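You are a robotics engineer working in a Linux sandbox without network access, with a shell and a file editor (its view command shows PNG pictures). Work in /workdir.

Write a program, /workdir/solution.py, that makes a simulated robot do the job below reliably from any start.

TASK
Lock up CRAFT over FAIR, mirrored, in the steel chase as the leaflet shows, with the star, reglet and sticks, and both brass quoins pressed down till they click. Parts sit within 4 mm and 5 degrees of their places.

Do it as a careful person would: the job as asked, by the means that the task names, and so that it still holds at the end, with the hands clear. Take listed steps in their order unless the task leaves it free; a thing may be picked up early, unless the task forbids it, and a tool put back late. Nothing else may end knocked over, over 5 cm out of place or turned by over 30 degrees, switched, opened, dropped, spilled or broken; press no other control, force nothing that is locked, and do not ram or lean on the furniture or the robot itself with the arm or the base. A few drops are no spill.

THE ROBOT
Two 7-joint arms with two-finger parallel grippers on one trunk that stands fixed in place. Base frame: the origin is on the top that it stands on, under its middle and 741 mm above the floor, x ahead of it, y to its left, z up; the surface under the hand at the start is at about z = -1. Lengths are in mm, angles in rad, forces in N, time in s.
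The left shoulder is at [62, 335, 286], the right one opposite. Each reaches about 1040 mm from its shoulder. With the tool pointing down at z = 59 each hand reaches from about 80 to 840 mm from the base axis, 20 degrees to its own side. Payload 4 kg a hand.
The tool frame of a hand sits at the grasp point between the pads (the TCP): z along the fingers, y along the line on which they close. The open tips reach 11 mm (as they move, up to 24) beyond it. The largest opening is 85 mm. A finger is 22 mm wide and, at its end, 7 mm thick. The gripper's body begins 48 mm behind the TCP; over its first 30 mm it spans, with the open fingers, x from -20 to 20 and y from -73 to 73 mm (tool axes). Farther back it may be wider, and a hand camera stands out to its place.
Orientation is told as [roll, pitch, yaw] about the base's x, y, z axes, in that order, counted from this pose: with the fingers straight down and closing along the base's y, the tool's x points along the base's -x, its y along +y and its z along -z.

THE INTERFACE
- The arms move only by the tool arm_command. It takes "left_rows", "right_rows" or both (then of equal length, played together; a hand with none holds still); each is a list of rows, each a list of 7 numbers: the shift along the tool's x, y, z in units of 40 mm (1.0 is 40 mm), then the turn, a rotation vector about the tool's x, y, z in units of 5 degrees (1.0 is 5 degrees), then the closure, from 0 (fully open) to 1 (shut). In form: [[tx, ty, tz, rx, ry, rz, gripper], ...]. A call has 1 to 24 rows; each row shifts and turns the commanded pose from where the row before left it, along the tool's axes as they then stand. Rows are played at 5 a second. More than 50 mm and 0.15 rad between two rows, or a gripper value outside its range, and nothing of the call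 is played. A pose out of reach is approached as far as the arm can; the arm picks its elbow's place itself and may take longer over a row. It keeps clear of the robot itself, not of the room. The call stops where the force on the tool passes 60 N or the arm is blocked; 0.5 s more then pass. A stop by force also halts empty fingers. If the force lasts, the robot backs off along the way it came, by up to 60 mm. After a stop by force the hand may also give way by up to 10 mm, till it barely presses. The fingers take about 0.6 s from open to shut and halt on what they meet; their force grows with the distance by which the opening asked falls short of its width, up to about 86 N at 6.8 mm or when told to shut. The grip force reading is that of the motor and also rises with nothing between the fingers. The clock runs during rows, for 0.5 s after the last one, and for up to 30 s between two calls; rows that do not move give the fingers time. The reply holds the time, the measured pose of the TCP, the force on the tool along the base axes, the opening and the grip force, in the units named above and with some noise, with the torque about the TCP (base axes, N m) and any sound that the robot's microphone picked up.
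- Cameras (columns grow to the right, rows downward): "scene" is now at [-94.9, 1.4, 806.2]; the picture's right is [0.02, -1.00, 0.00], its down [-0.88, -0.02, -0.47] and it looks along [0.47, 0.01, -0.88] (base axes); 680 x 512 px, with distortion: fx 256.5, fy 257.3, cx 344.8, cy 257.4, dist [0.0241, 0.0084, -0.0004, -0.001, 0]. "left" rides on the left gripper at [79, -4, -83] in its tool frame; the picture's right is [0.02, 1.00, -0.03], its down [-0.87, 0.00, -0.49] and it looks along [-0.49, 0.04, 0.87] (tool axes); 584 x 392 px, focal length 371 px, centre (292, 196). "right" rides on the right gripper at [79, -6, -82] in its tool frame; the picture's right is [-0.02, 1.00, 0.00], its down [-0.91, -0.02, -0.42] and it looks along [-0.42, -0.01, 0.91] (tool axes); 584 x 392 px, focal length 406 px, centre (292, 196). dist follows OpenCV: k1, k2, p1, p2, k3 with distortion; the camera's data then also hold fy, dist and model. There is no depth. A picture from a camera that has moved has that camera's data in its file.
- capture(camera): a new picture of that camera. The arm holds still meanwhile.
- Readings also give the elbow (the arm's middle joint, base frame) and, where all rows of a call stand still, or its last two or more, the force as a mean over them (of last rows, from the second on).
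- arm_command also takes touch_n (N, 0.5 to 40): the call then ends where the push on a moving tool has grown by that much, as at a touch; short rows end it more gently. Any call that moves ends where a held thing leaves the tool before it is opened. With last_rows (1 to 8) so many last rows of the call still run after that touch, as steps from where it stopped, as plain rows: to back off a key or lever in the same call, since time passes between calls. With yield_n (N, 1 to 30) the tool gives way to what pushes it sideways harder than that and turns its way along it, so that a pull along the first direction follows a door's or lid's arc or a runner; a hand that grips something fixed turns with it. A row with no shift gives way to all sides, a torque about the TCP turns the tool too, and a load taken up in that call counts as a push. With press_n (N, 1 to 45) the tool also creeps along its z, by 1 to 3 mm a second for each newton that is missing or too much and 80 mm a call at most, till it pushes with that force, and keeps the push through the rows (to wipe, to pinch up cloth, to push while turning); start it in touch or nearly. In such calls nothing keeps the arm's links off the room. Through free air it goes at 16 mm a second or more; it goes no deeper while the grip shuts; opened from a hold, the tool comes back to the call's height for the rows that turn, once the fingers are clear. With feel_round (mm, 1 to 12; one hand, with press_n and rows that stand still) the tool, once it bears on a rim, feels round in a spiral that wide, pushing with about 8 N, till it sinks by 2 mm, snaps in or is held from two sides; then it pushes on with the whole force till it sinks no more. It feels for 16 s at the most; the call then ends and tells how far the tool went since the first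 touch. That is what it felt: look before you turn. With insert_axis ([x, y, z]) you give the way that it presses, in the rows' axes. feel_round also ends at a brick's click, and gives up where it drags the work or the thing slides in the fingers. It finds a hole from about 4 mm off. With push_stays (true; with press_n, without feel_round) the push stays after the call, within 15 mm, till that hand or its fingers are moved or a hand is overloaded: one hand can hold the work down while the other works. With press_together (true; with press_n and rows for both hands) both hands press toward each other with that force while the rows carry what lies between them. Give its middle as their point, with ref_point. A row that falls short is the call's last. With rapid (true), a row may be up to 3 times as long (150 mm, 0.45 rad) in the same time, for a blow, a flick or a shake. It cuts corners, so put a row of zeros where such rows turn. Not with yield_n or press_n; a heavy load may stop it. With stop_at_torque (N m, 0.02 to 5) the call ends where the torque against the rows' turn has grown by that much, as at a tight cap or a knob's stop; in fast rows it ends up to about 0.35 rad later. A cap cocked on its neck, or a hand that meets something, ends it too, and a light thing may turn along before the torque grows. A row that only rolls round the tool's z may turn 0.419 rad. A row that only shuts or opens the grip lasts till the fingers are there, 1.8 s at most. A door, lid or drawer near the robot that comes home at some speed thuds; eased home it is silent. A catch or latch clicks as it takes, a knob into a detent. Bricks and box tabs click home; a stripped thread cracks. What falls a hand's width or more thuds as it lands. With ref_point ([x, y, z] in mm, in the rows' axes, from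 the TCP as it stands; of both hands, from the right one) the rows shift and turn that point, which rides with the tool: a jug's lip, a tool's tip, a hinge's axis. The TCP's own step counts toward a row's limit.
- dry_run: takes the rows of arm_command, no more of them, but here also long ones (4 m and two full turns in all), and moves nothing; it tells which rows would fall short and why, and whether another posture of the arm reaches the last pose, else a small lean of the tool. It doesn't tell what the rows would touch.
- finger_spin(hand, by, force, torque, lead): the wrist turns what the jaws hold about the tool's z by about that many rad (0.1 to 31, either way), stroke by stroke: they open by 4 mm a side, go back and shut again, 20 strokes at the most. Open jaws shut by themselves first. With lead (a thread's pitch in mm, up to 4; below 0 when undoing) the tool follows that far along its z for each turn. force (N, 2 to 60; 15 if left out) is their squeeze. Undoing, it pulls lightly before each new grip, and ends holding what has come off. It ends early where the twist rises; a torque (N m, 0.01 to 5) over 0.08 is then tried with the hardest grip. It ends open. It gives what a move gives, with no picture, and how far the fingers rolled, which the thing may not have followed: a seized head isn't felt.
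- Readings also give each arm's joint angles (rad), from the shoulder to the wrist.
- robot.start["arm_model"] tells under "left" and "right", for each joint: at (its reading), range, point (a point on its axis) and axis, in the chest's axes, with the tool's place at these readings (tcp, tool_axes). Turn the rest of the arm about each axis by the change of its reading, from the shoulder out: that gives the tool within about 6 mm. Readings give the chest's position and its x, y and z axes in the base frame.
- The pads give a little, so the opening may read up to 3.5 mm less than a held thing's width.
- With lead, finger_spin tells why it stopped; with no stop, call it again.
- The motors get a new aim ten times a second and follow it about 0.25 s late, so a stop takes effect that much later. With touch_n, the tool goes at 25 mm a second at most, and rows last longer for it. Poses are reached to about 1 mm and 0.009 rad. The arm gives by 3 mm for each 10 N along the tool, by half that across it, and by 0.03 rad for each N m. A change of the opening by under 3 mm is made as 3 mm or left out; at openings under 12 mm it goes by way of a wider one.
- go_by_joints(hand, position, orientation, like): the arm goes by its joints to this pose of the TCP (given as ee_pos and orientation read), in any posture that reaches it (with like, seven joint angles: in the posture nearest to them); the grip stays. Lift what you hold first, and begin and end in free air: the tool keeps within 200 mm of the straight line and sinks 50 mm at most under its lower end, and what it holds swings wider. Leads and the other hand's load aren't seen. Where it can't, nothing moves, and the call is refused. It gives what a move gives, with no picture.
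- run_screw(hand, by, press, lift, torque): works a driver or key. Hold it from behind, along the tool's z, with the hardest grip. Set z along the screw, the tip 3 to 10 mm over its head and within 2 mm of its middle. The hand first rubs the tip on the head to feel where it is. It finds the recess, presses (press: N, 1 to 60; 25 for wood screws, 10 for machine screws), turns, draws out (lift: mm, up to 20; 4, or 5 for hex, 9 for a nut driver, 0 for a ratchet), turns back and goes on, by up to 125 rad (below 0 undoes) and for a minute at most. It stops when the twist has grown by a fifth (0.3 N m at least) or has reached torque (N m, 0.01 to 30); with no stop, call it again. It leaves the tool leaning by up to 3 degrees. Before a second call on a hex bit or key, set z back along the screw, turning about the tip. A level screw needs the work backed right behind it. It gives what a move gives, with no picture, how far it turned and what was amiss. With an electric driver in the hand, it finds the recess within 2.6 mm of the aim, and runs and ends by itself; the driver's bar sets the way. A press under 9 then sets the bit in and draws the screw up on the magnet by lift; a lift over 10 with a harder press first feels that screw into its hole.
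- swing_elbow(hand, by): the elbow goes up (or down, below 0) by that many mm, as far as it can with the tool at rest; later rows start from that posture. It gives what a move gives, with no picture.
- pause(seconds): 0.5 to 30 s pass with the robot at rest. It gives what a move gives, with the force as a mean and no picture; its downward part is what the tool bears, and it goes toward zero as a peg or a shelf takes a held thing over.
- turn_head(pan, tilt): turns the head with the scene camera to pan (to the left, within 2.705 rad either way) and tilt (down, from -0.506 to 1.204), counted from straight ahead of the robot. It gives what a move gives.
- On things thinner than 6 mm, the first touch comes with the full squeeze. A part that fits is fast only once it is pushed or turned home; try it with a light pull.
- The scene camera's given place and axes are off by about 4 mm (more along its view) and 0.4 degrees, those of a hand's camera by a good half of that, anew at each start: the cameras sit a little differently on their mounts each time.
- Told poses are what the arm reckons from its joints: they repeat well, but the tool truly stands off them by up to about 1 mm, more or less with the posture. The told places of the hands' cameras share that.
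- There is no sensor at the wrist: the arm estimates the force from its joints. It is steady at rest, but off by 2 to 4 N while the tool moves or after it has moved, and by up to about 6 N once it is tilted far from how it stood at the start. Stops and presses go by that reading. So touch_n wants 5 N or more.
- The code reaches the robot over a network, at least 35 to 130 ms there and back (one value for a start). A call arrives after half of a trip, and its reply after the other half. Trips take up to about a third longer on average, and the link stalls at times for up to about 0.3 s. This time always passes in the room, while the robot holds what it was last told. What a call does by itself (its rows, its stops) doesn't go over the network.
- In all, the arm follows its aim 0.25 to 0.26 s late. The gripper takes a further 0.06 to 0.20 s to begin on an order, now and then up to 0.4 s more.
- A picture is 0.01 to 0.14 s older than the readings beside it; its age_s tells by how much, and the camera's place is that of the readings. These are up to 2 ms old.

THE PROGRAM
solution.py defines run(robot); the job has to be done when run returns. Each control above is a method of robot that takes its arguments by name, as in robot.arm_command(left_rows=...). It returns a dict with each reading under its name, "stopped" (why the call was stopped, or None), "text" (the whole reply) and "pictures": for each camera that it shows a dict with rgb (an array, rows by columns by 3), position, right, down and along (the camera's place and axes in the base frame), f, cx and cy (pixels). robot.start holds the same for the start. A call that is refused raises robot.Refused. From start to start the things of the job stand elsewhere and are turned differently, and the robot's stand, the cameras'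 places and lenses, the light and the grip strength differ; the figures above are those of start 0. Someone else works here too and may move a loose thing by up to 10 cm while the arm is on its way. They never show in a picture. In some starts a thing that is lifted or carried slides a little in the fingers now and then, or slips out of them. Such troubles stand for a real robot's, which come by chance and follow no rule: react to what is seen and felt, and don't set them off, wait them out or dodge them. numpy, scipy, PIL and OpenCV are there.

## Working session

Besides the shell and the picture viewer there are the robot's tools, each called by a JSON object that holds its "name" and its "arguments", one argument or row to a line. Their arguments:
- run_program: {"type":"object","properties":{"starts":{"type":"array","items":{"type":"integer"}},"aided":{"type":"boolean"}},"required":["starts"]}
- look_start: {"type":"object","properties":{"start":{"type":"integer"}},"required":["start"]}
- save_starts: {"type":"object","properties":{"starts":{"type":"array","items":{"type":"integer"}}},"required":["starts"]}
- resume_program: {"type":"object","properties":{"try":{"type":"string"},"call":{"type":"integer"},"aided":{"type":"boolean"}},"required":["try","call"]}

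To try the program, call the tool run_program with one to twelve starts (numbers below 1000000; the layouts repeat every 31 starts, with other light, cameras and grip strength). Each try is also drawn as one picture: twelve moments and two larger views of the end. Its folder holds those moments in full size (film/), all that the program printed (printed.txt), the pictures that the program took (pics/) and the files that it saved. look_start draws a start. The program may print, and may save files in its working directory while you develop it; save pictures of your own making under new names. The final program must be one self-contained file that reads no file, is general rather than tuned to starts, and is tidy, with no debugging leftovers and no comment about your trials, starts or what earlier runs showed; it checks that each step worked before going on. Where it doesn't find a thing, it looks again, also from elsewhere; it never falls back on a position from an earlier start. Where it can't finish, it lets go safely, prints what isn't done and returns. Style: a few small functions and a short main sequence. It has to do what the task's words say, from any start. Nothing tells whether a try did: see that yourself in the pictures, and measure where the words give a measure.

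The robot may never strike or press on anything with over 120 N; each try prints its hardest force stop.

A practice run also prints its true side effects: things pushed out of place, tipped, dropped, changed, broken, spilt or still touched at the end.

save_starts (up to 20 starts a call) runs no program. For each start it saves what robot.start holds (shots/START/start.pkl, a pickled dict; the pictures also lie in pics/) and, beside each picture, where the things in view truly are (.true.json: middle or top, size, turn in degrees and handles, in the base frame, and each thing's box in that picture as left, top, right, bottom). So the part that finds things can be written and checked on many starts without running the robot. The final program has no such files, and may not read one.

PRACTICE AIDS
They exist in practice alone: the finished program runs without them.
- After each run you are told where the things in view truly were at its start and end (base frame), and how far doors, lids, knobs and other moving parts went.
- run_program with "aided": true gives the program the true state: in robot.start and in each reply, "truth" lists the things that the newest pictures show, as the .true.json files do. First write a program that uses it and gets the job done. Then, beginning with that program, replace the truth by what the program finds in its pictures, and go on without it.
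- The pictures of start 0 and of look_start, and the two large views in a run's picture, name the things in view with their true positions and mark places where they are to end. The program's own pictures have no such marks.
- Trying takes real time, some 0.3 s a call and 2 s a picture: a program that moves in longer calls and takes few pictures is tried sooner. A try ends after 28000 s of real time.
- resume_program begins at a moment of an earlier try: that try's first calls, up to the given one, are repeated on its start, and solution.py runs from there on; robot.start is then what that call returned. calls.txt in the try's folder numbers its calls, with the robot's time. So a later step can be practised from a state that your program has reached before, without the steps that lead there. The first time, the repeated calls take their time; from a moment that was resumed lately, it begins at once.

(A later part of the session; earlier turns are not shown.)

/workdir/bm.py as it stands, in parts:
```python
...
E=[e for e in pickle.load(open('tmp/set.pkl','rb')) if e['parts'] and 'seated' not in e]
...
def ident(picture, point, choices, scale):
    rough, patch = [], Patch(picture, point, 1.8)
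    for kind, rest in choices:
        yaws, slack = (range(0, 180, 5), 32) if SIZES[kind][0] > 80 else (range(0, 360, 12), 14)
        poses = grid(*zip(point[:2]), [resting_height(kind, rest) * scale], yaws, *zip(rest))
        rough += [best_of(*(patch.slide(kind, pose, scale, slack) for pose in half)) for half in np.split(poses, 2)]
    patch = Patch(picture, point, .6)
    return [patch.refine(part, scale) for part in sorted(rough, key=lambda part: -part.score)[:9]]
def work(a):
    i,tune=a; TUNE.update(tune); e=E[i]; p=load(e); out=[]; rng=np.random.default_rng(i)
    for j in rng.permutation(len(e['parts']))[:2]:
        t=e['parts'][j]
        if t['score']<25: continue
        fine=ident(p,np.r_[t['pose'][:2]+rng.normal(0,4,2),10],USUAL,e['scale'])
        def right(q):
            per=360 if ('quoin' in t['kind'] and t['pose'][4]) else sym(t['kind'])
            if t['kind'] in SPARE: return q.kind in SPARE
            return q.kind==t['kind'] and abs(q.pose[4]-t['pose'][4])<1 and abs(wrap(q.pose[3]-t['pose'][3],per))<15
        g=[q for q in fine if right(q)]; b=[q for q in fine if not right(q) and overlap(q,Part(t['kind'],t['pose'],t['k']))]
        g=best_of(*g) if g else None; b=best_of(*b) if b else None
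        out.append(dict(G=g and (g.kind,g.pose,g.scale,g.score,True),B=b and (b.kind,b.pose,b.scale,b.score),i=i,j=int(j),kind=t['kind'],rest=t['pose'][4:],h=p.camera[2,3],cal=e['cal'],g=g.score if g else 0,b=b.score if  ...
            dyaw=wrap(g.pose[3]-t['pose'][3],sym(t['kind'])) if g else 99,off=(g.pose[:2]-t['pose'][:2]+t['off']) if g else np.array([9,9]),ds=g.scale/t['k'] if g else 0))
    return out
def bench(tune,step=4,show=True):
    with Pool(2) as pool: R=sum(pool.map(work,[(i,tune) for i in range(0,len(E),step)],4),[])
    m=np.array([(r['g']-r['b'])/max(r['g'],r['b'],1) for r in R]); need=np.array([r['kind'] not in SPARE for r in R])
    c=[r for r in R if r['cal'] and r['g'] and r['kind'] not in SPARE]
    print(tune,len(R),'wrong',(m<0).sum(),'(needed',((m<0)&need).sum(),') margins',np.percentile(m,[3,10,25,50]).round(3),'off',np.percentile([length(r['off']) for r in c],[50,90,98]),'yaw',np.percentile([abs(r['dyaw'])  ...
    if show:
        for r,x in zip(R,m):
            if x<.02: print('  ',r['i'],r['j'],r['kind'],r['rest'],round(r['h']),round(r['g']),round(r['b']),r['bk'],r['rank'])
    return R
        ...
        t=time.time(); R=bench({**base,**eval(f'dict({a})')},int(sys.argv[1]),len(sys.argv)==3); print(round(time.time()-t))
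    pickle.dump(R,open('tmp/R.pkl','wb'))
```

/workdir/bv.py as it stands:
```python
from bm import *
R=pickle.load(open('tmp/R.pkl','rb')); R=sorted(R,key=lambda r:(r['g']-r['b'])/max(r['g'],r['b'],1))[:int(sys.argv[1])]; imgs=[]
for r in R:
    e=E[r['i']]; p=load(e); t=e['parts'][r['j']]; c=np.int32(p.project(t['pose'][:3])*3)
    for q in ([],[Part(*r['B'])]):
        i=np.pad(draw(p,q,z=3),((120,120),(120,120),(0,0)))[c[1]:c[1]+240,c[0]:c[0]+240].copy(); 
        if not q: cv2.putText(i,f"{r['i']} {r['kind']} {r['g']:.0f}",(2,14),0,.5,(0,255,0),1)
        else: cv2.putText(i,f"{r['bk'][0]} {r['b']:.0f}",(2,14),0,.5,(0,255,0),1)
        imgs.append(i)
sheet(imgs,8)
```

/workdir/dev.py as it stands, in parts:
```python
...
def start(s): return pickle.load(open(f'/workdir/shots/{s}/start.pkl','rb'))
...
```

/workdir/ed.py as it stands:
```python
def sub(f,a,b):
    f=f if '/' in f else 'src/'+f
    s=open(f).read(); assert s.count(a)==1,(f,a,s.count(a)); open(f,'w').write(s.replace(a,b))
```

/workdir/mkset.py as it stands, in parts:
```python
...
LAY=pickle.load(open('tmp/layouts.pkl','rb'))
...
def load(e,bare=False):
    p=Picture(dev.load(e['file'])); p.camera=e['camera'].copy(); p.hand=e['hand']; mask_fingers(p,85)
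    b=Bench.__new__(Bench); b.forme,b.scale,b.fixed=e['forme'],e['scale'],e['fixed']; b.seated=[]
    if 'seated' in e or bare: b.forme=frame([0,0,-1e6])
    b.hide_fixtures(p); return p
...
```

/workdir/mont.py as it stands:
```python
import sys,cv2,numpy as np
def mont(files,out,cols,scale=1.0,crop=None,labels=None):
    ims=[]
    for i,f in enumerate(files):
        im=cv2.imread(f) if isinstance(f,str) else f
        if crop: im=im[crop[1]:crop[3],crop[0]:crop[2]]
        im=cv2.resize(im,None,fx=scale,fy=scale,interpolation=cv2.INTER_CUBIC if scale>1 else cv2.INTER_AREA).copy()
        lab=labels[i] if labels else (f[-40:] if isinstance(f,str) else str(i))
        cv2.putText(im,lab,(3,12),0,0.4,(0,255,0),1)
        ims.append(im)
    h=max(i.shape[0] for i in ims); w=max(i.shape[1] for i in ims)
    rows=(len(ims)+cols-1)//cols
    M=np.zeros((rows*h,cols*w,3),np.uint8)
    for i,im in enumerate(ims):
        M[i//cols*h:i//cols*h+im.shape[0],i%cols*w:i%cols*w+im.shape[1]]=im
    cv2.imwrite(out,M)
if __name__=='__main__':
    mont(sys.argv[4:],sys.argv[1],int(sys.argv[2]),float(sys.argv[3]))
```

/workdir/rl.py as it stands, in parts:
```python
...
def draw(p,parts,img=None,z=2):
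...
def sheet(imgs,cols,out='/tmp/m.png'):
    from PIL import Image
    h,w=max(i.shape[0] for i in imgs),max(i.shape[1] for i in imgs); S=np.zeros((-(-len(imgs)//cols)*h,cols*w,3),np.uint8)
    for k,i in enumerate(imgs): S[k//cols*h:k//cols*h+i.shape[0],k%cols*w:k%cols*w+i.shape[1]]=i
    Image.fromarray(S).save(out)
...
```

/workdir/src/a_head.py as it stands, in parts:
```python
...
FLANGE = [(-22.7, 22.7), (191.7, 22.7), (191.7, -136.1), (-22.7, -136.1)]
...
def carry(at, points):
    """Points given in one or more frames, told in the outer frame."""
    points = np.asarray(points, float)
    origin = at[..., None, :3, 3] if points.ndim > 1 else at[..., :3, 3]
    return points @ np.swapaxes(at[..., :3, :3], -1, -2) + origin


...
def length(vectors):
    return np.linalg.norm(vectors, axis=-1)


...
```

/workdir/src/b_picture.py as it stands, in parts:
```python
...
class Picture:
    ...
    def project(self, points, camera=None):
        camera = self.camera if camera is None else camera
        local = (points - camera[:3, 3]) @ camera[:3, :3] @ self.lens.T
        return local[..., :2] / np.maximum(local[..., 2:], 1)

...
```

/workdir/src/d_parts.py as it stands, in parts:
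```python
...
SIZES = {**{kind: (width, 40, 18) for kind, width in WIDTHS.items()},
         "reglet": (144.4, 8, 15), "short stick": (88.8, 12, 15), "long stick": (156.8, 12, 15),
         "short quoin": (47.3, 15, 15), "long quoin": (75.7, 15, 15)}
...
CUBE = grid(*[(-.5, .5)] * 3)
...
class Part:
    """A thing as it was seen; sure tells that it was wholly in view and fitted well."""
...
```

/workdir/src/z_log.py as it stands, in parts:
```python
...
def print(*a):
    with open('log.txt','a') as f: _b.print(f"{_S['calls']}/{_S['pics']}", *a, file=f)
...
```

View /tmp/m.png

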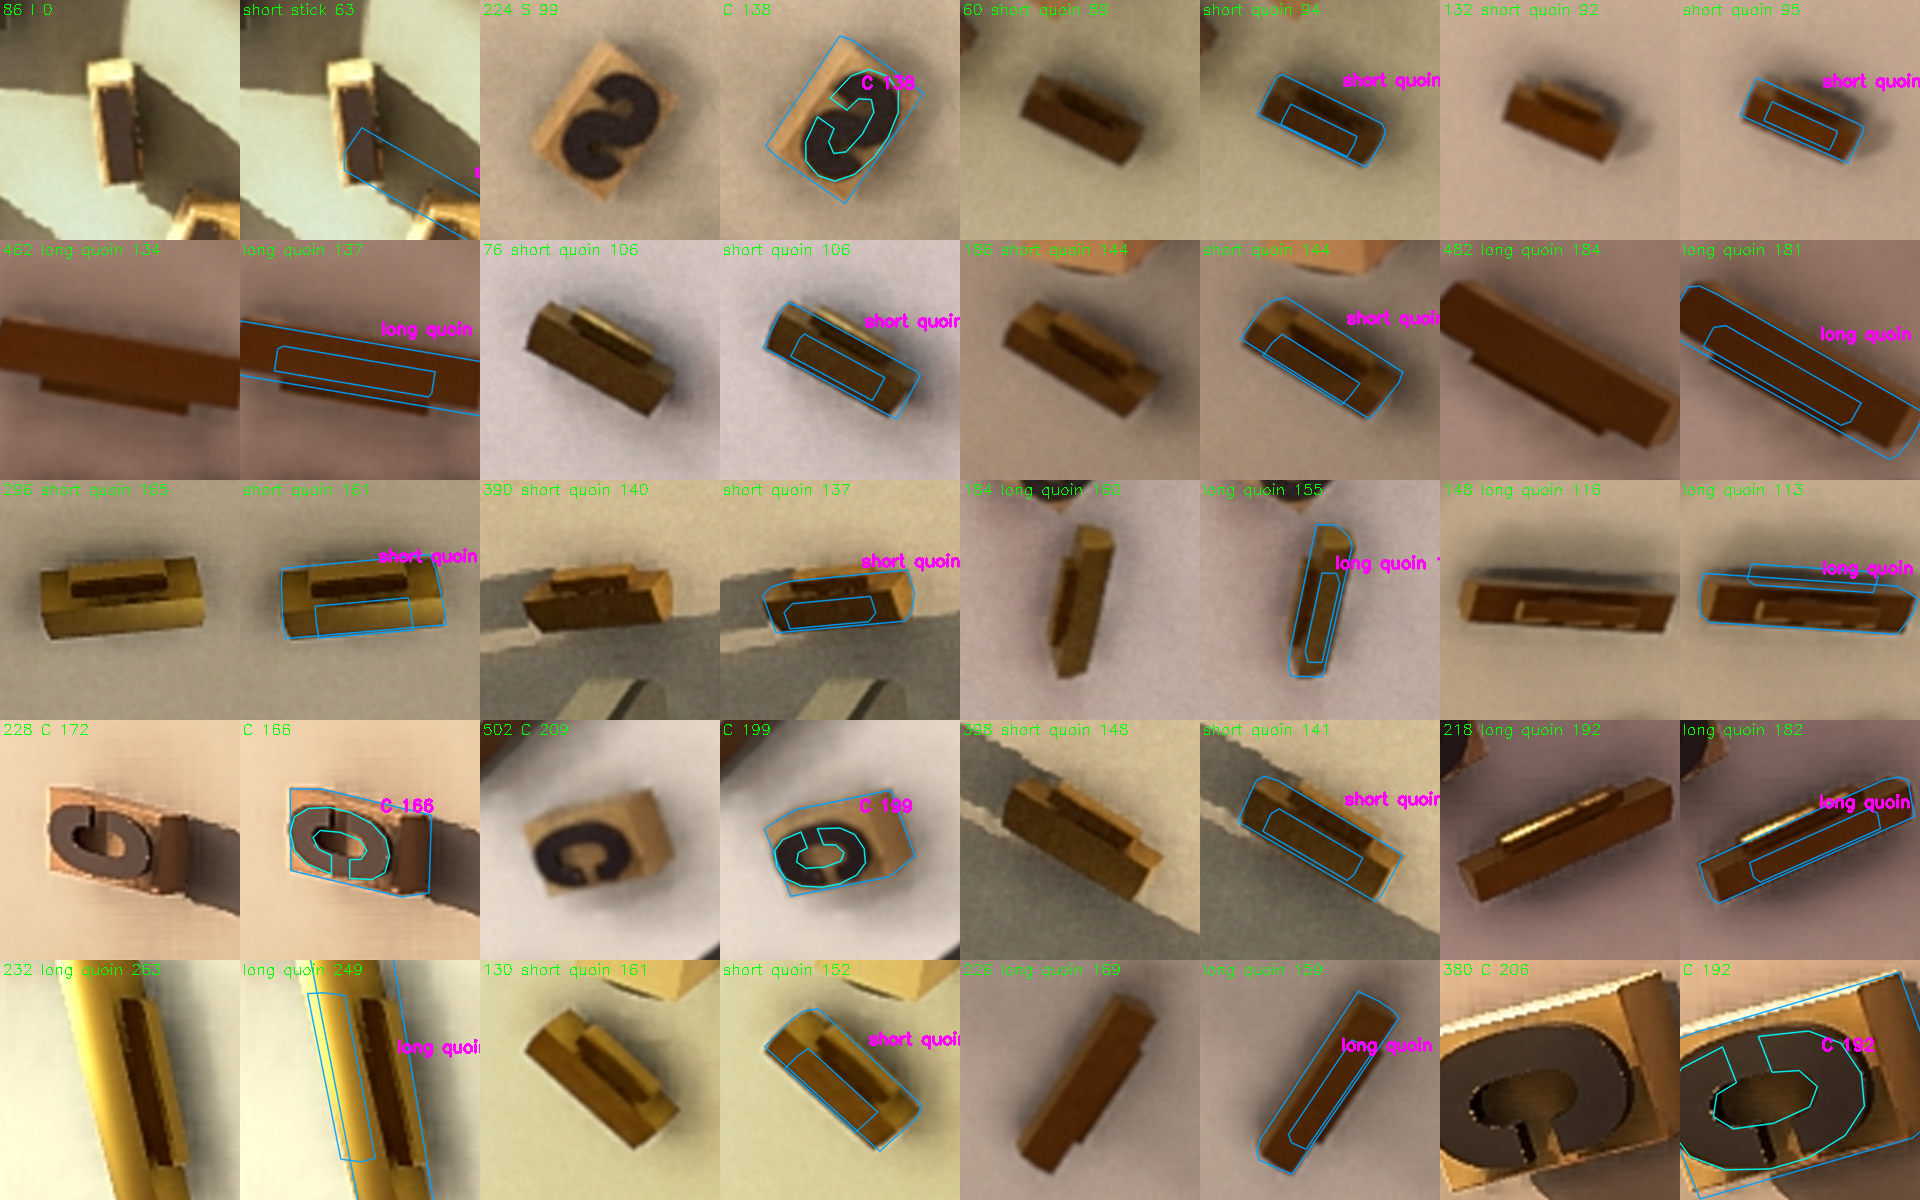

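```bash
cd /workdir && cat > t14.py <<'E'
from bm import *
R=pickle.load(open('tmp/R.pkl','rb'))
for k in SIZES:
    r=[x for x in R if x['kind']==k]; m=[(x['g']-x['b'])/max(x['g'],x['b'],1) for x in r]
    c=[x for x in r if x['cal'] and x['g']]
    print(k,len(r),'score',np.percentile([x['g'] for x in r],[0,10,50]).round(),'margin',np.percentile(m,[0,10,50]),'off',len(c),np.percentile([length(x['off']) for x in c],[50,90]) if c else '', 'ds',np.percentile([x['ds'] for x in r],[10,50,90]))
imgs=[]
for r in [x for x in R if x['kind']=='S' and not x['rest'].any()][:16]:
    e=E[r['i']]; p=load(e); t=e['parts'][r['j']]; c=np.int32(p.project(t['pose'][:3])*3)
    for q in ([],[Part(*r['G'])]):
        i=np.pad(draw(p,q,z=3),((120,120),(120,120),(0,0)))[c[1]:c[1]+240,c[0]:c[0]+240].copy(); 
        if not q: cv2.putText(i,f"{r['i']} {r['G'][0]} {r['g']:.0f} {r['bk'][0]} {r['b']:.0f}",(2,14),0,.5,(0,255,0),1)
        imgs.append(i)
sheet(imgs,8)
E
python3 t14.py
```

```text
C 27 score [132. 153. 203.] margin [0.03 0.07 0.1 ] off 11 [1.68 2.46] ds [0.97 0.99 1.  ]
R 45 score [164. 206. 230.] margin [0.13 0.18 0.24] off 19 [1.3  2.31] ds [0.97 0.98 0.99]
A 48 score [132. 211. 231.] margin [0.2  0.24 0.28] off 21 [1.16 4.23] ds [0.97 0.98 1.  ]
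F 68 score [  0. 158. 189.] margin [0.12 0.24 0.34] off 24 [1.91 4.74] ds [0.96 0.97 1.  ]
T 22 score [129. 155. 191.] margin [0.18 0.22 0.27] off 5 [1.4  3.37] ds [0.96 0.99 1.  ]
I 50 score [  0.  95. 126.] margin [-1.    0.5   0.57] off 14 [1.01 1.68] ds [0.96 0.97 0.99]
star 22 score [181. 236. 257.] margin [0.36 0.39 0.44] off 6 [1.23 2.76] ds [0.97 0.98 1.  ]
O 19 score [130. 170. 232.] margin [0.11 0.21 0.38] off 8 [0.97 1.93] ds [0.96 0.99 1.  ]
S 32 score [ 53. 102. 168.] margin [-0.28  0.11  0.22] off 9 [ 1.74 15.2 ] ds [0.96 0.99 1.04]
reglet 35 score [141. 192. 255.] margin [0.1  0.82 1.  ] off 6 [0.94 2.36] ds [1. 1. 1.]
short stick 25 score [ 99. 126. 168.] margin [0.13 0.22 0.69] off 13 [1.69 2.34] ds [1. 1. 1.]
long stick 32 score [204. 237. 292.] margin [0.31 0.35 0.4 ] off 5 [2.08 2.52] ds [1. 1. 1.]
short quoin 37 score [ 32.  91. 125.] margin [-0.05  0.01  0.18] off 20 [1.02 2.68] ds [1. 1. 1.]
long quoin 35 score [ 86. 154. 197.] margin [-0.02  0.04  0.16] off 16 [1.14 1.82] ds [1. 1. 1.]
```

View /tmp/m.png

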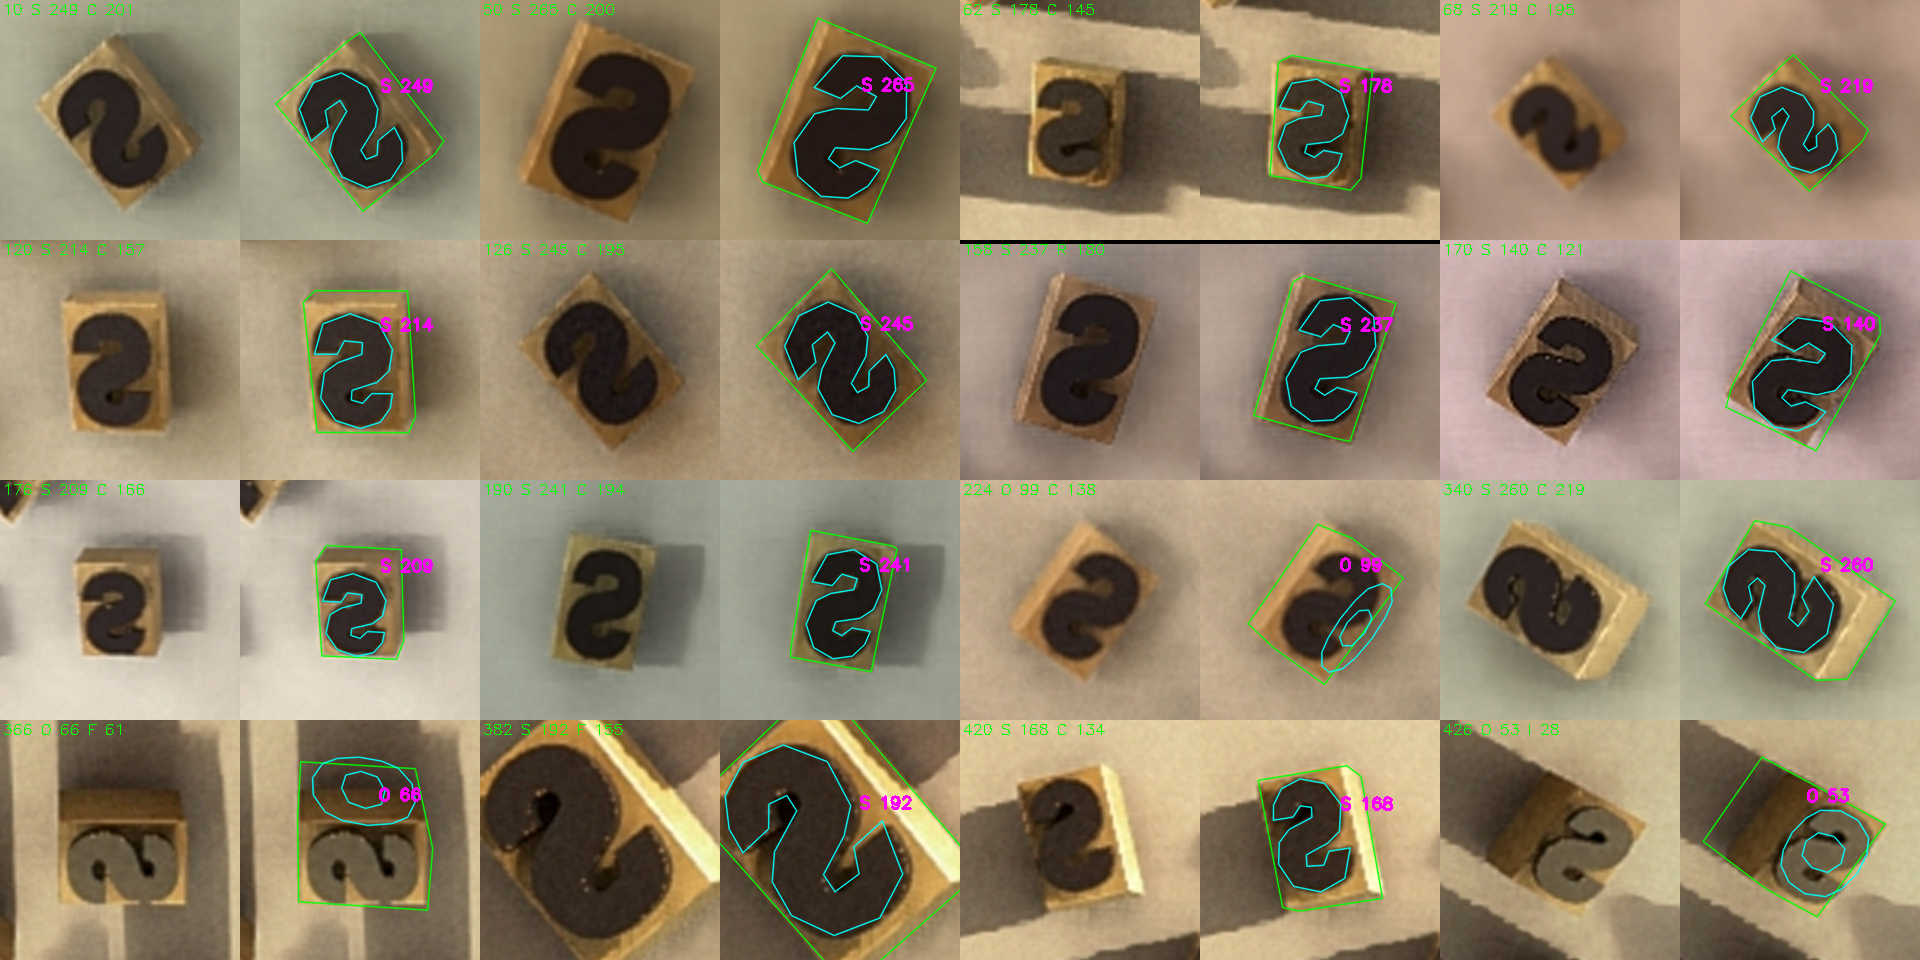

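```bash
cd /workdir && python3 - <<'E'
from ed import sub
sub('./bm.py',"-part.score)[:9]]","-part.score)[:30]]")
sub('./bm.py',"default=9","default=99")
sub('./bm.py',"'yaw',np","'rank',np.percentile([r['rank'] for r in R],[90,99,100]),'yaw',np")
E
timeout 570 python3 bm.py 4 "" "due=.15" "face=2" "blur=1" "area=.05" 2>&1 | tail -20
```

```text
{'blur': 0.7, 'edge': 0.5, 'area': 0.1, 'any': 0.3, 'face': 1, 'due': 0.25} 253 wrong 3 (needed 3 ) margins [0.06 0.12 0.22 0.3 ] off [1.39 2.62 5.08] rank [0.   2.48 4.  ] yaw [0.5 1.5 2. ]
87
{'blur': 0.7, 'edge': 0.5, 'area': 0.1, 'any': 0.3, 'face': 1, 'due': 0.15} 253 wrong 2 (needed 2 ) margins [0.06 0.11 0.2  0.28] off [1.39 2.62 5.08] rank [0.   2.48 4.  ] yaw [0.5 1.5 2. ]
85
{'blur': 0.7, 'edge': 0.5, 'area': 0.1, 'any': 0.3, 'face': 2, 'due': 0.25} 253 wrong 3 (needed 3 ) margins [0.05 0.13 0.22 0.34] off [1.41 2.62 5.05] rank [0. 2. 8.] yaw [0.5 1.  1.5]
86
{'blur': 1, 'edge': 0.5, 'area': 0.1, 'any': 0.3, 'face': 1, 'due': 0.25} 253 wrong 3 (needed 3 ) margins [0.06 0.12 0.21 0.3 ] off [1.42 2.62 5.08] rank [0.   2.48 4.  ] yaw [0.5 1.  2. ]
88
{'blur': 0.7, 'edge': 0.5, 'area': 0.05, 'any': 0.3, 'face': 1, 'due': 0.25} 253 wrong 4 (needed 4 ) margins [0.05 0.13 0.28 0.36] off [1.39 2.48 5.05] rank [0.   2.96 9.  ] yaw [0.5  1.5  1.67]
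85
```

```bash
cd /workdir && timeout 570 python3 bm.py 1 "face=2,due=.2" 2>&1 | tail -30; python3 t14.py; python3 bv.py 20
```

```text
{'blur': 0.7, 'edge': 0.5, 'area': 0.1, 'any': 0.3, 'face': 2, 'due': 0.2} 985 wrong 15 (needed 14 ) margins [0.05 0.12 0.21 0.33] off [1.46 2.9  4.99] rank [ 0.  3. 99.] yaw [0.5 1.  2. ]
   7 2 long quoin [89.9  0. ] 408 170 172 ('long quoin', [0.0, 0.0]) 2
   60 3 short quoin [89.9  0. ] 371 92 97 ('short quoin', [0.0, 0.0]) 2
   65 1 long quoin [89.9  0. ] 350 158 162 ('long quoin', [0.0, 0.0]) 0
   76 1 short quoin [89.9  0. ] 381 109 109 ('short quoin', [0.0, 0.0]) 2
   86 2 I [0. 0.] 341 68 75 ('F', [0.0, 0.0]) 18
   107 1 short quoin [89.9  0. ] 428 150 151 ('short quoin', [0.0, 0.0]) 2
   111 6 long quoin [89.9  0. ] 419 226 227 ('long quoin', [0.0, 0.0]) 2
   123 1 long quoin [89.9  0. ] 379 176 175 ('long quoin', [0.0, 0.0]) 0
   132 1 short quoin [89.9  0. ] 419 95 98 ('short quoin', [0.0, 0.0]) 2
   147 3 long quoin [0. 0.] 412 111 129 ('long quoin', [89.9, 0.0]) 0
   186 4 short quoin [89.9  0. ] 394 148 148 ('short quoin', [0.0, 0.0]) 0
   227 0 R [0. 0.] 388 155 155 ('A', [0.0, 0.0]) 2
   234 0 F [0. 0.] 331 0 8 ('F', [0.0, 0.0]) 99
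   305 2 long quoin [89.9  0. ] 398 278 276 ('long quoin', [0.0, 0.0]) 2
   318 0 F [0. 0.] 266 98 114 ('O', [89.9, 0.0]) 7
   447 2 S [0. 0.] 295 74 186 ('long stick', [0.0, 0.0]) 2
   462 4 long quoin [89.9  0. ] 400 139 142 ('long quoin', [0.0, 0.0]) 3
   525 1 short quoin [89.9  0. ] 375 101 105 ('short quoin', [0.0, 0.0]) 0
347
C 70 score [161. 207. 268.] margin [0.03 0.08 0.1 ] off 29 [1.62 2.55] ds [0.97 0.98 1.  ]
R 97 score [ 98. 268. 303.] margin [-0.    0.19  0.25] off 36 [1.42 2.46] ds [0.97 0.98 0.99]
A 92 score [132. 251. 292.] margin [0.21 0.27 0.31] off 43 [1.35 4.13] ds [0.96 0.98 1.  ]
F 136 score [  0. 204. 238.] margin [-1.    0.25  0.36] off 57 [1.77 3.33] ds [0.96 0.97 1.  ]
T 38 score [155. 200. 232.] margin [0.24 0.3  0.35] off 10 [1.54 3.72] ds [0.97 0.99 1.  ]
I 81 score [ 68. 130. 165.] margin [-0.09  0.38  0.44] off 26 [1.4  2.92] ds [0.95 0.97 0.99]
star 48 score [234. 282. 323.] margin [0.37 0.48 0.54] off 9 [1.45 2.24] ds [0.97 0.98 1.  ]
O 49 score [135. 156. 307.] margin [0.12 0.18 0.32] off 18 [0.87 2.36] ds [0.96 0.99 1.02]
S 55 score [ 74. 131. 225.] margin [-0.6   0.14  0.21] off 19 [1.47 2.77] ds [0.96 1.   1.02]
reglet 61 score [148. 200. 246.] margin [0.09 0.73 0.97] off 9 [1.06 2.16] ds [1. 1. 1.]
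short stick 43 score [104. 133. 156.] margin [0.03 0.2  0.66] off 16 [1.73 2.78] ds [1. 1. 1.]
long stick 79 score [212. 249. 300.] margin [0.31 0.35 0.39] off 14 [2.17 3.23] ds [1. 1. 1.]
short quoin 70 score [ 36. 101. 131.] margin [-0.05  0.02  0.17] off 34 [1.28 2.28] ds [1. 1. 1.]
long quoin 66 score [ 91. 158. 210.] margin [-0.14  0.02  0.17] off 27 [1.15 2.  ] ds [1. 1. 1.]
```

View /tmp/m.png

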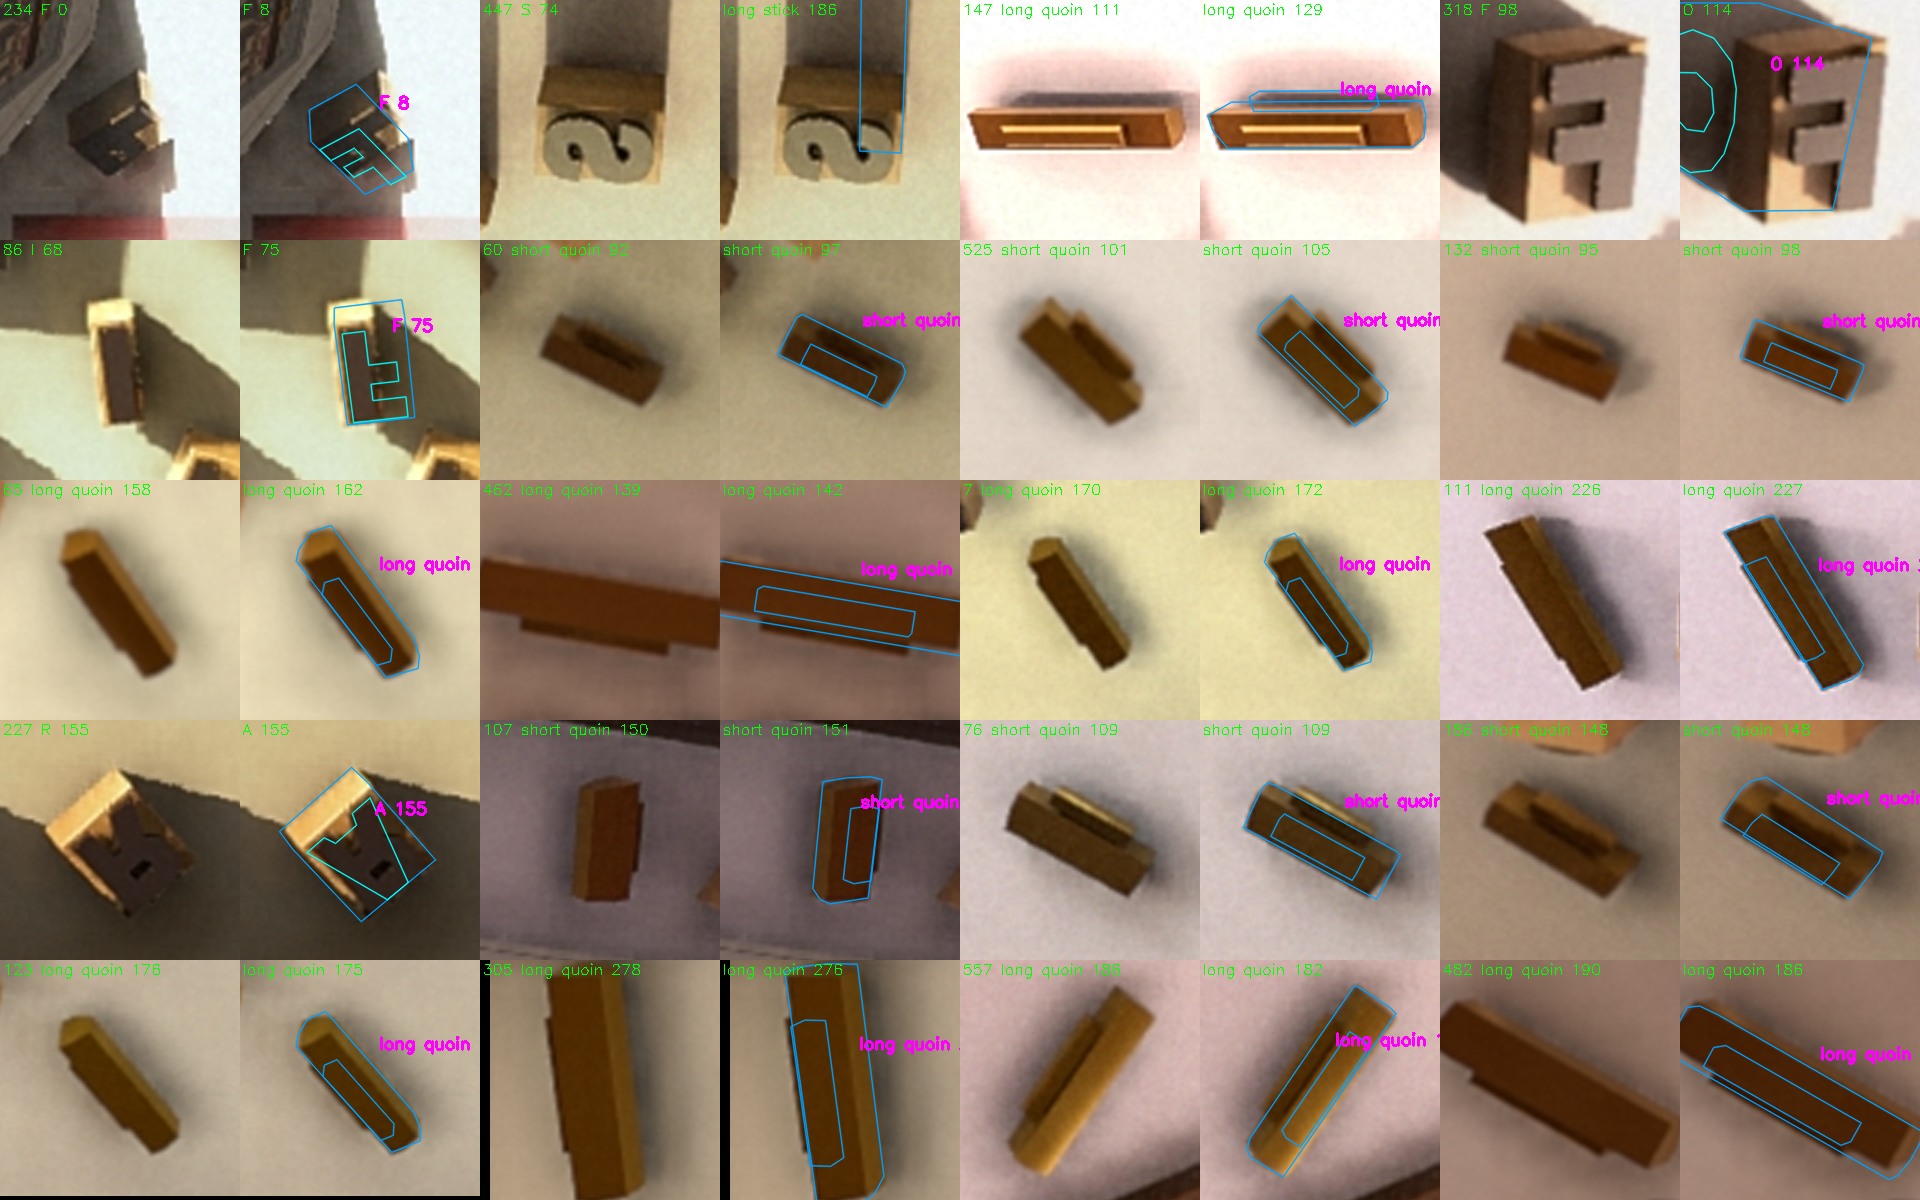

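```bash
cd /workdir && python3 - <<'E'
import dev, numpy as np
np.set_printoptions(suppress=True, precision=2, linewidth=200)
m=dev.start(0)['arm_model']
for h in m:
    if isinstance(m[h],dict):
        for k,v in m[h].items(): print(h,k,np.array(v).round(2).tolist())
E
grep -n -B14 -A3 "cannot be reached" runs/011_start38/log.txt | cut -c1-230 | head -70; echo; grep -n -B14 "cannot be reached" runs/011_start41/log.txt | cut -c1-230 | head -50
```

```text
left at [0.46, 0.72, -0.33, 0.8, 0.22, 1.65, 2.44]
left range [[-3.05, 3.05], [-2.2, 2.2], [-3.05, 3.05], [0.03, 2.53], [-3.05, 3.05], [-2.04, 2.04], [-3.05, 3.05]]
left point [[60.0, 330.0, -128.3], [62.4, 334.8, 0.0], [188.8, 278.8, 158.8], [308.2, 212.4, 318.9], [462.8, 73.7, 337.3], [543.3, 5.5, 346.0], [543.1, 5.6, 178.6]]
left axis [[0.0, 0.0, -1.0], [0.45, 0.89, 0.0], [0.59, -0.29, 0.75], [0.64, 0.73, -0.22], [0.76, -0.64, 0.08], [0.65, 0.76, 0.0], [-0.0, 0.0, -1.0]]
137-343/59    dry left (row 13: the arm would meet the robot's body; short by 42.0 mm and 0.2
138-344/59    dry left (row 13: the arm would meet the robot's body; short by 46.0 mm and 0.2
139-345/59    dry left (row 13: the arm would meet the robot's body; short by 46.0 mm and 0.2
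140-346/59    dry left (row 13: the arm would meet the robot's body; short by 46.0 mm and 0.2
141-350/59   plan [('right', [-42.0, 317.0, 28.0, 374.0, 0.0, -15.0], 30.1, [261.0, -133.0, 28.0, 180.0, 0.0, -15.0])]
142-350/59    no way right True [ 330. -540.  340.  142.   -0.    0.] [-72. 318. 119. 374.   0. -20.]
143-350/59    no way right True [ 330. -540.  340.  142.   -0.    0.] [-70. 305. 119. 394.   0. -20.]
144-350/59    no way right True [ 330. -540.  340.  142.   -0.    0.] [-70. 330. 119. 354.   0. -20.]
145-354/60    saw [('long stick', [-199, 315, 94, 0, 0], 123, False, ('E', 15))]
146-354/60 TROUBLE no R is found
147-355/60 R 1 665.3
148-355/60   search [-95. 267.   0.]
149-358/61    saw [('R', [-36, 318, 285, 0, 0], 152, True, ('E', 70))]
150-362/61    dry left (row 13: the arm would meet the robot's body; short by 56.0 mm and 0.3
151:362/61 TROUBLE the R cannot be reached
152-362/61 R 2 686.8
153-363/61   plan [('right', [-42.0, 317.0, 28.0, 375.0, 0.0, -15.0], 30.1, [261.0, -133.0, 28.0, 180.0, 0.0, -15.0])]
154-363/61    no way right True [ 330. -540.  340.  142.   -0.    0.] [-72. 317. 119. 375.   0. -20.]

215-478/86    gap 11.6 11.7 44.3 [-2.   0.6  0. ] [ 0.8  -0.93  0.36]
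216-483/88    held [-0.67  0.64 -0.5 ] 1.0 95
217-483/88    chase [0.68 1.31 0.18] 0.55
218-484/88    down True 1.3 [ 0.33 -1.69 -0.7 ]
219-485/88    slide True [-0.41 -4.41  2.5 ]
220-486/88    slide True [-0.69 -0.31  0.4 ]
221-487/88    slide True [ 0.73 -1.69 -0.4 ]
222-488/88    slide True [ 1.41 -0.57  0.7 ]
223-489/88    slide True [-0.39 -0.61 -0.2 ]
224-490/88    slide True [-1.18 -0.82 -1.  ]
225-495/88    touch -0.3 [-1.6  1.7  1.9] 0
226-499/89    chase [ 0.56  0.76 -0.49] 0.59
227-499/89    CHECK long stick [ 3.07 -2.89 -0.  ] 245
228-499/89 short quoin 0 746.1
229:499/89 TROUBLE the short quoin cannot be reached
230-499/89 short quoin 1 746.1
231:499/89 TROUBLE the short quoin cannot be reached
232-499/89 short quoin 2 746.1
233:499/89 TROUBLE the short quoin cannot be reachedTraceback (most recent call last):
  File "<stdin>", line 6, in <module>
numpy._core._exceptions._UFuncOutputCastingError: Cannot cast ufunc 'multiply' output from dtype('float64') to dtype('bool') with casting rule 'same_kind'
```

```bash
cd /workdir && python3 - <<'E'
import dev, numpy as np
np.set_printoptions(suppress=True, precision=2, linewidth=200)
m=dev.start(0)['arm_model']
for h in m:
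    print(h, m[h] if h!='left' else list(m[h]))
E
grep -h "dry " runs/01*/log.txt | sed 's/.*dry \([a-z]*\) (row [0-9]*: /\1 /; s/; short.*//' | sort | uniq -c | sort -rn; grep -n -B3 -A3 "joint 1" runs/011_*/log.txt | cut -c1-250 | head -40
```

```text
left ['at', 'range', 'point', 'axis', 'slides', 'tcp', 'tool_axes']
right {'at': [0.68417, 0.45867, 1.16675, 1.76837, -0.45064, 1.21824, -2.53544], 'range': [[-3.05433, 3.05433], [-2.19911, 2.19911], [-3.05433, 3.05433], [0.03491, 2.53073], [-3.05433, 3.05433], [-2.04204, 2.04204], [-3.05433, 3.05433]], 'point': [[60.0, -330.0, -128.3], [63.4, -334.2, 0.0], [139.6, -280.2, 188.7], [214.3, -216.1, 374.7], [377.3, -322.4, 299.9], [459.0, -378.9, 263.1], [459.1, -378.4, 95.7]], 'axis': [[0.0, 0.0, 1.0], [-0.632, 0.775, 0.0], [-0.3431, -0.2798, -0.8966], [0.3904, 0.8257, -0.4071], [-0.7703, 0.5352, 0.3467], [0.571, 0.8209, 0.0015], [0.0004, -0.0021, 1.0]], 'slides': [False, False, False, False, False, False, False], 'tcp': [459.0, -378.1, -46.4], 'tool_axes': [[-1.0, 0.0016, 0.0004], [0.0016, 1.0, 0.0021], [-0.0004, 0.0021, -1.0]]}
     21    dry right right hand would fall short: row 7, 8, 9, 10, 11, 12, 13 (row 7: the arm would meet the other arm
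     21    dry right right hand would fall short: row 6, 7, 8, 9, 10, 11, 12, 13, 14, 15 (row 6: the arm would meet the other arm
     12 right joint 1 at its end (1 is at the shoulder)
     12    dry left t hand would fall short: row 11, 12, 13, 14 (row 11: the arm would meet the other arm
      9    dry left left hand would fall short: row 7, 8, 9, 10, 11, 12, 13, 14, 15 (row 7: the arm would meet the other arm
      6    dry left left hand would fall short: row 7, 8, 9, 10 (row 7: the arm would meet the other arm
      5 left the arm would meet the robot's body
      4 right joint 1, 7 at its end (1 is at the shoulder)
      3 right joint 7 at its end (1 is at the shoulder)
      3    dry left short: row 6, 7, 8, 9, 10, 11, 12, 13, 14, 15, 16 (row 6: the arm would meet the other arm
      3    dry left left hand would fall short: row 6, 7, 8, 9, 10, 11, 12, 13, 14, 15 (row 6: the arm would meet the other arm
      3    dry left eft hand would fall short: row 10, 11, 12, 13, 14 (row 10: the arm would meet the other arm
      3    dry left  hand would fall short: row 10, 11, 12, 13, 14 (row 10: the arm would meet the other arm
      2 right joint 1, 6 at its end (1 is at the shoulder)
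      2    dry right right hand would fall short: row 14, 15 (row 14: the arm would meet the other arm
      2    dry left uld fall short: row 6, 7, 8, 9, 10, 11, 12, 13, 14 (row 6: the arm would meet the other arm
      1 right the arm would meet the robot's body
      1 right joint 1, 5 at its end (1 is at the shoulder)
      1    dry right right hand would fall short: row 7, 8, 9, 10, 11, 12 (row 7: the arm would meet the other arm
      1    dry right right hand would fall short: row 6, 7, 8, 9, 10, 11, 12, 13, 14 (row 6: the arm would meet the other arm
      1    dry right right hand would fall short: row 15, 16 (row 15: the arm would meet the other arm
      1    dry right right hand would fall short: row 13, 14, 15 (row 13: the arm would meet the other arm
      1    dry left uld fall short: row 5, 6, 7, 8, 9, 10, 11, 12, 13 (row 5: the arm would meet the other arm
      1    dry left short: row 5, 6, 7, 8, 9, 10, 11, 12, 13, 14, 15 (row 5: the arm would meet the other arm
      1    dry left left hand would fall short: row 7, 8, 9, 10, 11, 12, 13, 14, 15, 16 (row 7: the arm would meet the other arm
      1    dry left left hand would fall short: row 6, 7, 8, 9, 10, 11 (row 6: the arm would meet the other arm
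      1    dry left d fall short: row 6, 7, 8, 9, 10, 11, 12, 13, 14 (row 6: the arm would meet the other arm
runs/011_start38/log.txt-24-107/21   search [772.  82.   0.]
runs/011_start38/log.txt-25-111/22    saw [('long stick', [805, 116, 4, 0, 0], 84, False, ('long quoin', 30))]
runs/011_start38/log.txt-26-111/22   search [-158.  382.    0.]
runs/011_start38/log.txt:27:117/22    ! ['left hand out of reach, approached as far as the arm can: row 2 (row 2: joint 1, 6 at its end (1 is at the shoulder); short by 10.0 mm and 0.035 rad)']
runs/011_start38/log.txt-28-117/22   search [-248.  -38.    0.]
runs/011_start38/log.txt-29-117/22    no way left True [-97. 507. 310. 307.  -0.   9.] [-235.  -14.  301.   60.    0.   12.]
runs/011_start38/log.txt-30-117/22    no way left True [-97. 507. 310. 307.  -0.   9.] [-244.  -11.  301.   80.    0.   12.]
--
runs/011_start38/log.txt-259-567/92   plan [('left', [241.0, 524.0, 29.0, 246.0, 0.0, -15.0], 20.5, [378.0, -193.0, 85.0, 240.0, 45.0, -15.0]), ('right', [377.0, -253.0, 84.0, 60.0, 45.0, -15.0], 14.7, [363.0, -245.0, 30.0, 60.0, 0.0, -15.0])]
runs/011_start38/log.txt-260-571/92    gap 20.8 20.5 24.5 [ 1.1 -0.8  1.4] [-0.05  0.21 -1.88]
runs/011_start38/log.txt-261-580/93    gap 14.9 14.7 24.1 [-1.4  0.   1.6] [-0.66  1.25  0.23]
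runs/011_start38/log.txt:262:593/94    dry right (row 11: joint 1 at its end (1 is at the shoulder); short by 40.0 mm a
runs/011_start38/log.txt:263:594/94    dry right (row 11: joint 1 at its end (1 is at the shoulder); short by 58.0 mm a
runs/011_start38/log.txt:264:595/94    dry right (row 6: joint 1 at its end (1 is at the shoulder); short by 40.0 mm an
runs/011_start38/log.txt:265:596/94    dry right (row 12: joint 1 at its end (1 is at the shoulder); short by 31.0 mm a
runs/011_start38/log.txt:266:597/94    dry right (row 12: joint 1 at its end (1 is at the shoulder); short by 13.0 mm a
runs/011_start38/log.txt:267:598/94    dry right (row 7: joint 1 at its end (1 is at the shoulder); short by 58.0 mm an
runs/011_start38/log.txt:268:599/94    dry right (row 7: joint 1 at its end (1 is at the shoulder); short by 32.0 mm an
runs/011_start38/log.txt:269:600/94    dry right (row 7: joint 1 at its end (1 is at the shoulder); short by 24.0 mm an
runs/011_start38/log.txt:270:601/94    dry right (row 12: joint 1 at its end (1 is at the shoulder); short by 16.0 mm a
runs/011_start38/log.txt:271:602/94    dry right (row 12: joint 1 at its end (1 is at the shoulder); short by 11.0 mm a
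runs/011_start38/log.txt-272-603/94   plan [('right', [376.0, -222.0, 28.0, 240.0, 0.0, 0.0], 14.7, [256.0, -162.0, 28.0, 270.0, 0.0, 0.0])]
runs/011_start38/log.txt-273-607/95    saw [('short stick', [371, -229, 60, 0, 0], 92, True, ('long quoin', 15))]
runs/011_start38/log.txt-274-607/95 TROUBLE no long quoin is found
--
runs/011_start38/log.txt-284-625/99   search [ 746. -482.    0.]
runs/011_start38/log.txt-285-628/100    saw [('long stick', [584, -615, 4, 0, 0], 124, False, ('short stick', 27))]
runs/011_start38/log.txt-286-628/100   search [806.  28.   0.]
runs/011_start38/log.txt:287:629/100    dry right (row 5: joint 1 at its end (1 is at the shoulder); short by 51.0 mm an
runs/011_start38/log.txt-288-629/100    no way right False [ 685. -497.  293.  180.    0.   24.] [745.  13. 293. 180.   0.  24.]
runs/011_start38/log.txt:289:630/100    dry right (row 5: joint 1 at its end (1 is at the shoulder); short by 5.0 mm and
runs/011_start38/log.txt-290-630/100    no way right False [ 685. -497.  293.  180.    0.   24.] [754.  -7. 293. 200.   0.  24.]
runs/011_start38/log.txt:291:631/100    dry right (row 6: joint 1, 7 at its end (1 is at the shoulder); short by 66.0 mm
runs/011_start38/log.txt-292-631/100    no way right False [ 685. -497.  293.  180.    0.   24.] [769. -23. 293. 220.   0.  24.]
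runs/011_start38/log.txt-293-636/101    saw [('O', [1107, 148, 93, 180, 0], 72, False, ('A', 1))]
runs/011_start38/log.txt-294-636/101   search [ 236. -602.    0.]
--
runs/011_start38/log.txt-305-664/107    saw []
runs/011_start38/log.txt-306-664/107   search [716.  28.   0.]
runs/011_start38/log.txt-307-664/107   search [-214.  -32.    0.]
```

```bash
cd /workdir && cat lay.py; cat > t15.py <<'E'
from mkset import *
imgs=[]
for s in range(31):
    L=LAY[s]; img=np.full((400,400,3),255,np.uint8); P=lambda p:np.int32(np.c_[200-np.atleast_2d(p)[:,1]*.28,310-np.atleast_2d(p)[:,0]*.28])
    for c in ([60,330],[60,-330]): cv2.circle(img,P(c)[0].tolist(),int(50*.28),(0,0,0),-1)
    cv2.circle(img,P([0,0])[0].tolist(),8,(0,0,0),-1)
    cv2.polylines(img,[P(carry(L['forme'],np.insert(FLANGE,2,0,1)*L['k']))],True,(90,90,90),2)
    inv,half,_=L['fixed'][-1]; cv2.polylines(img,[cv2.convexHull(P(carry(np.linalg.inv(inv),CUBE*2*half)))],True,(0,150,0),1)
    for t in L['parts']:
        u=P(t['xy'])[0].tolist(); cv2.circle(img,u,3,(255,0,0) if 'quoin' in t['kind'] else (0,0,255),-1); cv2.putText(img,''.join(w[0] for w in t['kind'].split())+('!' if t['tilt'] and 'quoin' not in t['kind'] else ''),(u[0]+3,u[1]),0,.35,(0,0,0),1)
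    cv2.putText(img,str(s),(5,20),0,.7,(0,0,0),2); cv2.rectangle(img,(0,0),(399,399),(0,0,0)); imgs.append(img[:, 40:360])
sheet(imgs,7)
E
python3 t15.py
```

```text
from rl import *
def true_part(t):
    n=t['name']; s=t['size']; yaw=t['yaw']
    if 'block' in n: kind='star' if 'star' in n else n.split()[1].upper(); k=max(s)/40
    elif 'reglet' in n: kind='reglet'; k=s[0]/144.4
    elif 'stick' in n: kind=n.replace(' spacing',''); k=s[0]/SIZES[kind][0]
    elif 'quoin' in n: kind=n; k=max(s[:2])/SIZES[kind][0]; yaw-=90*(kind=='short quoin')
    else: return None
    return dict(kind=kind,k=k,yaw=yaw,tilt=t['tilt'],xy=np.array(t['centre'][:2]),h=t['foot_top_z'][1]-t['foot_top_z'][0],size=s)
if __name__=='__main__':
  S=sorted(int(d.split('/')[-1]) for d in glob.glob('/workdir/shots/*')); out={}
  for L in range(31):
    ss=[s for s in S if s%31==L]; T=[]
    for s in ss:
        for t in dev.truth(s):
            if not any(o['name']==t['name'] and length(np.subtract(o['centre'],t['centre']))<5 for o in T): T.append(t)
    P=[p for p in map(true_part,T) if p]; z=np.mean([t['foot_top_z'][0] for t in T if 'block' in t['name']])
    k=np.mean([p['k'] for p in P if p['kind'] in('reglet','long stick')])
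    fits=[]
    for s in ss[:3]:
        sc=Picture(dev.start(s)['pictures']['scene']); sc.camera[2,3]-=z
        fits.append(spot_chase(sc,grid(range(150,701,25),range(-400,401,25),[0],range(0,180,15),[k])))
    ch=max(fits,key=lambda f:f[1])[0]; lf=next((t for t in T if 'leaflet' in t['name']),None)
    if lf: size=lf['size'][0]/447; x,y=carry(frame([*lf['centre'][:2],0,lf['yaw']]),[0,-lf['size'][1]/2+8,0])[:2]
    else: (x,y,_,yaw,size),q=spot_leaflet(sc,ch); lf=dict(yaw=yaw); print('leaflet',x,y,yaw,size,q)
    fixed=[*ROBOT, solid(frame([x,y,0,lf['yaw'],SHEET_SLOPE]),(-SHEET[0]/2*size,0,-190),(SHEET[0]/2*size,SHEET[1]*size,0),10)]
    forme=frame([*ch[:2],0,lf['yaw']+wrap(ch[3]-lf['yaw'],180)])@frame(-MIDDLE*k)
    out[L]=dict(parts=P,z=z,k=k,fixed=fixed,forme=forme)
    print(L,round(k,3),len(P),[(p['kind'],p['size'],p['tilt'],p['h']) for p in P if p['kind'] in 'OS'])
  pickle.dump(out,open('tmp/layouts.pkl','wb'))
```

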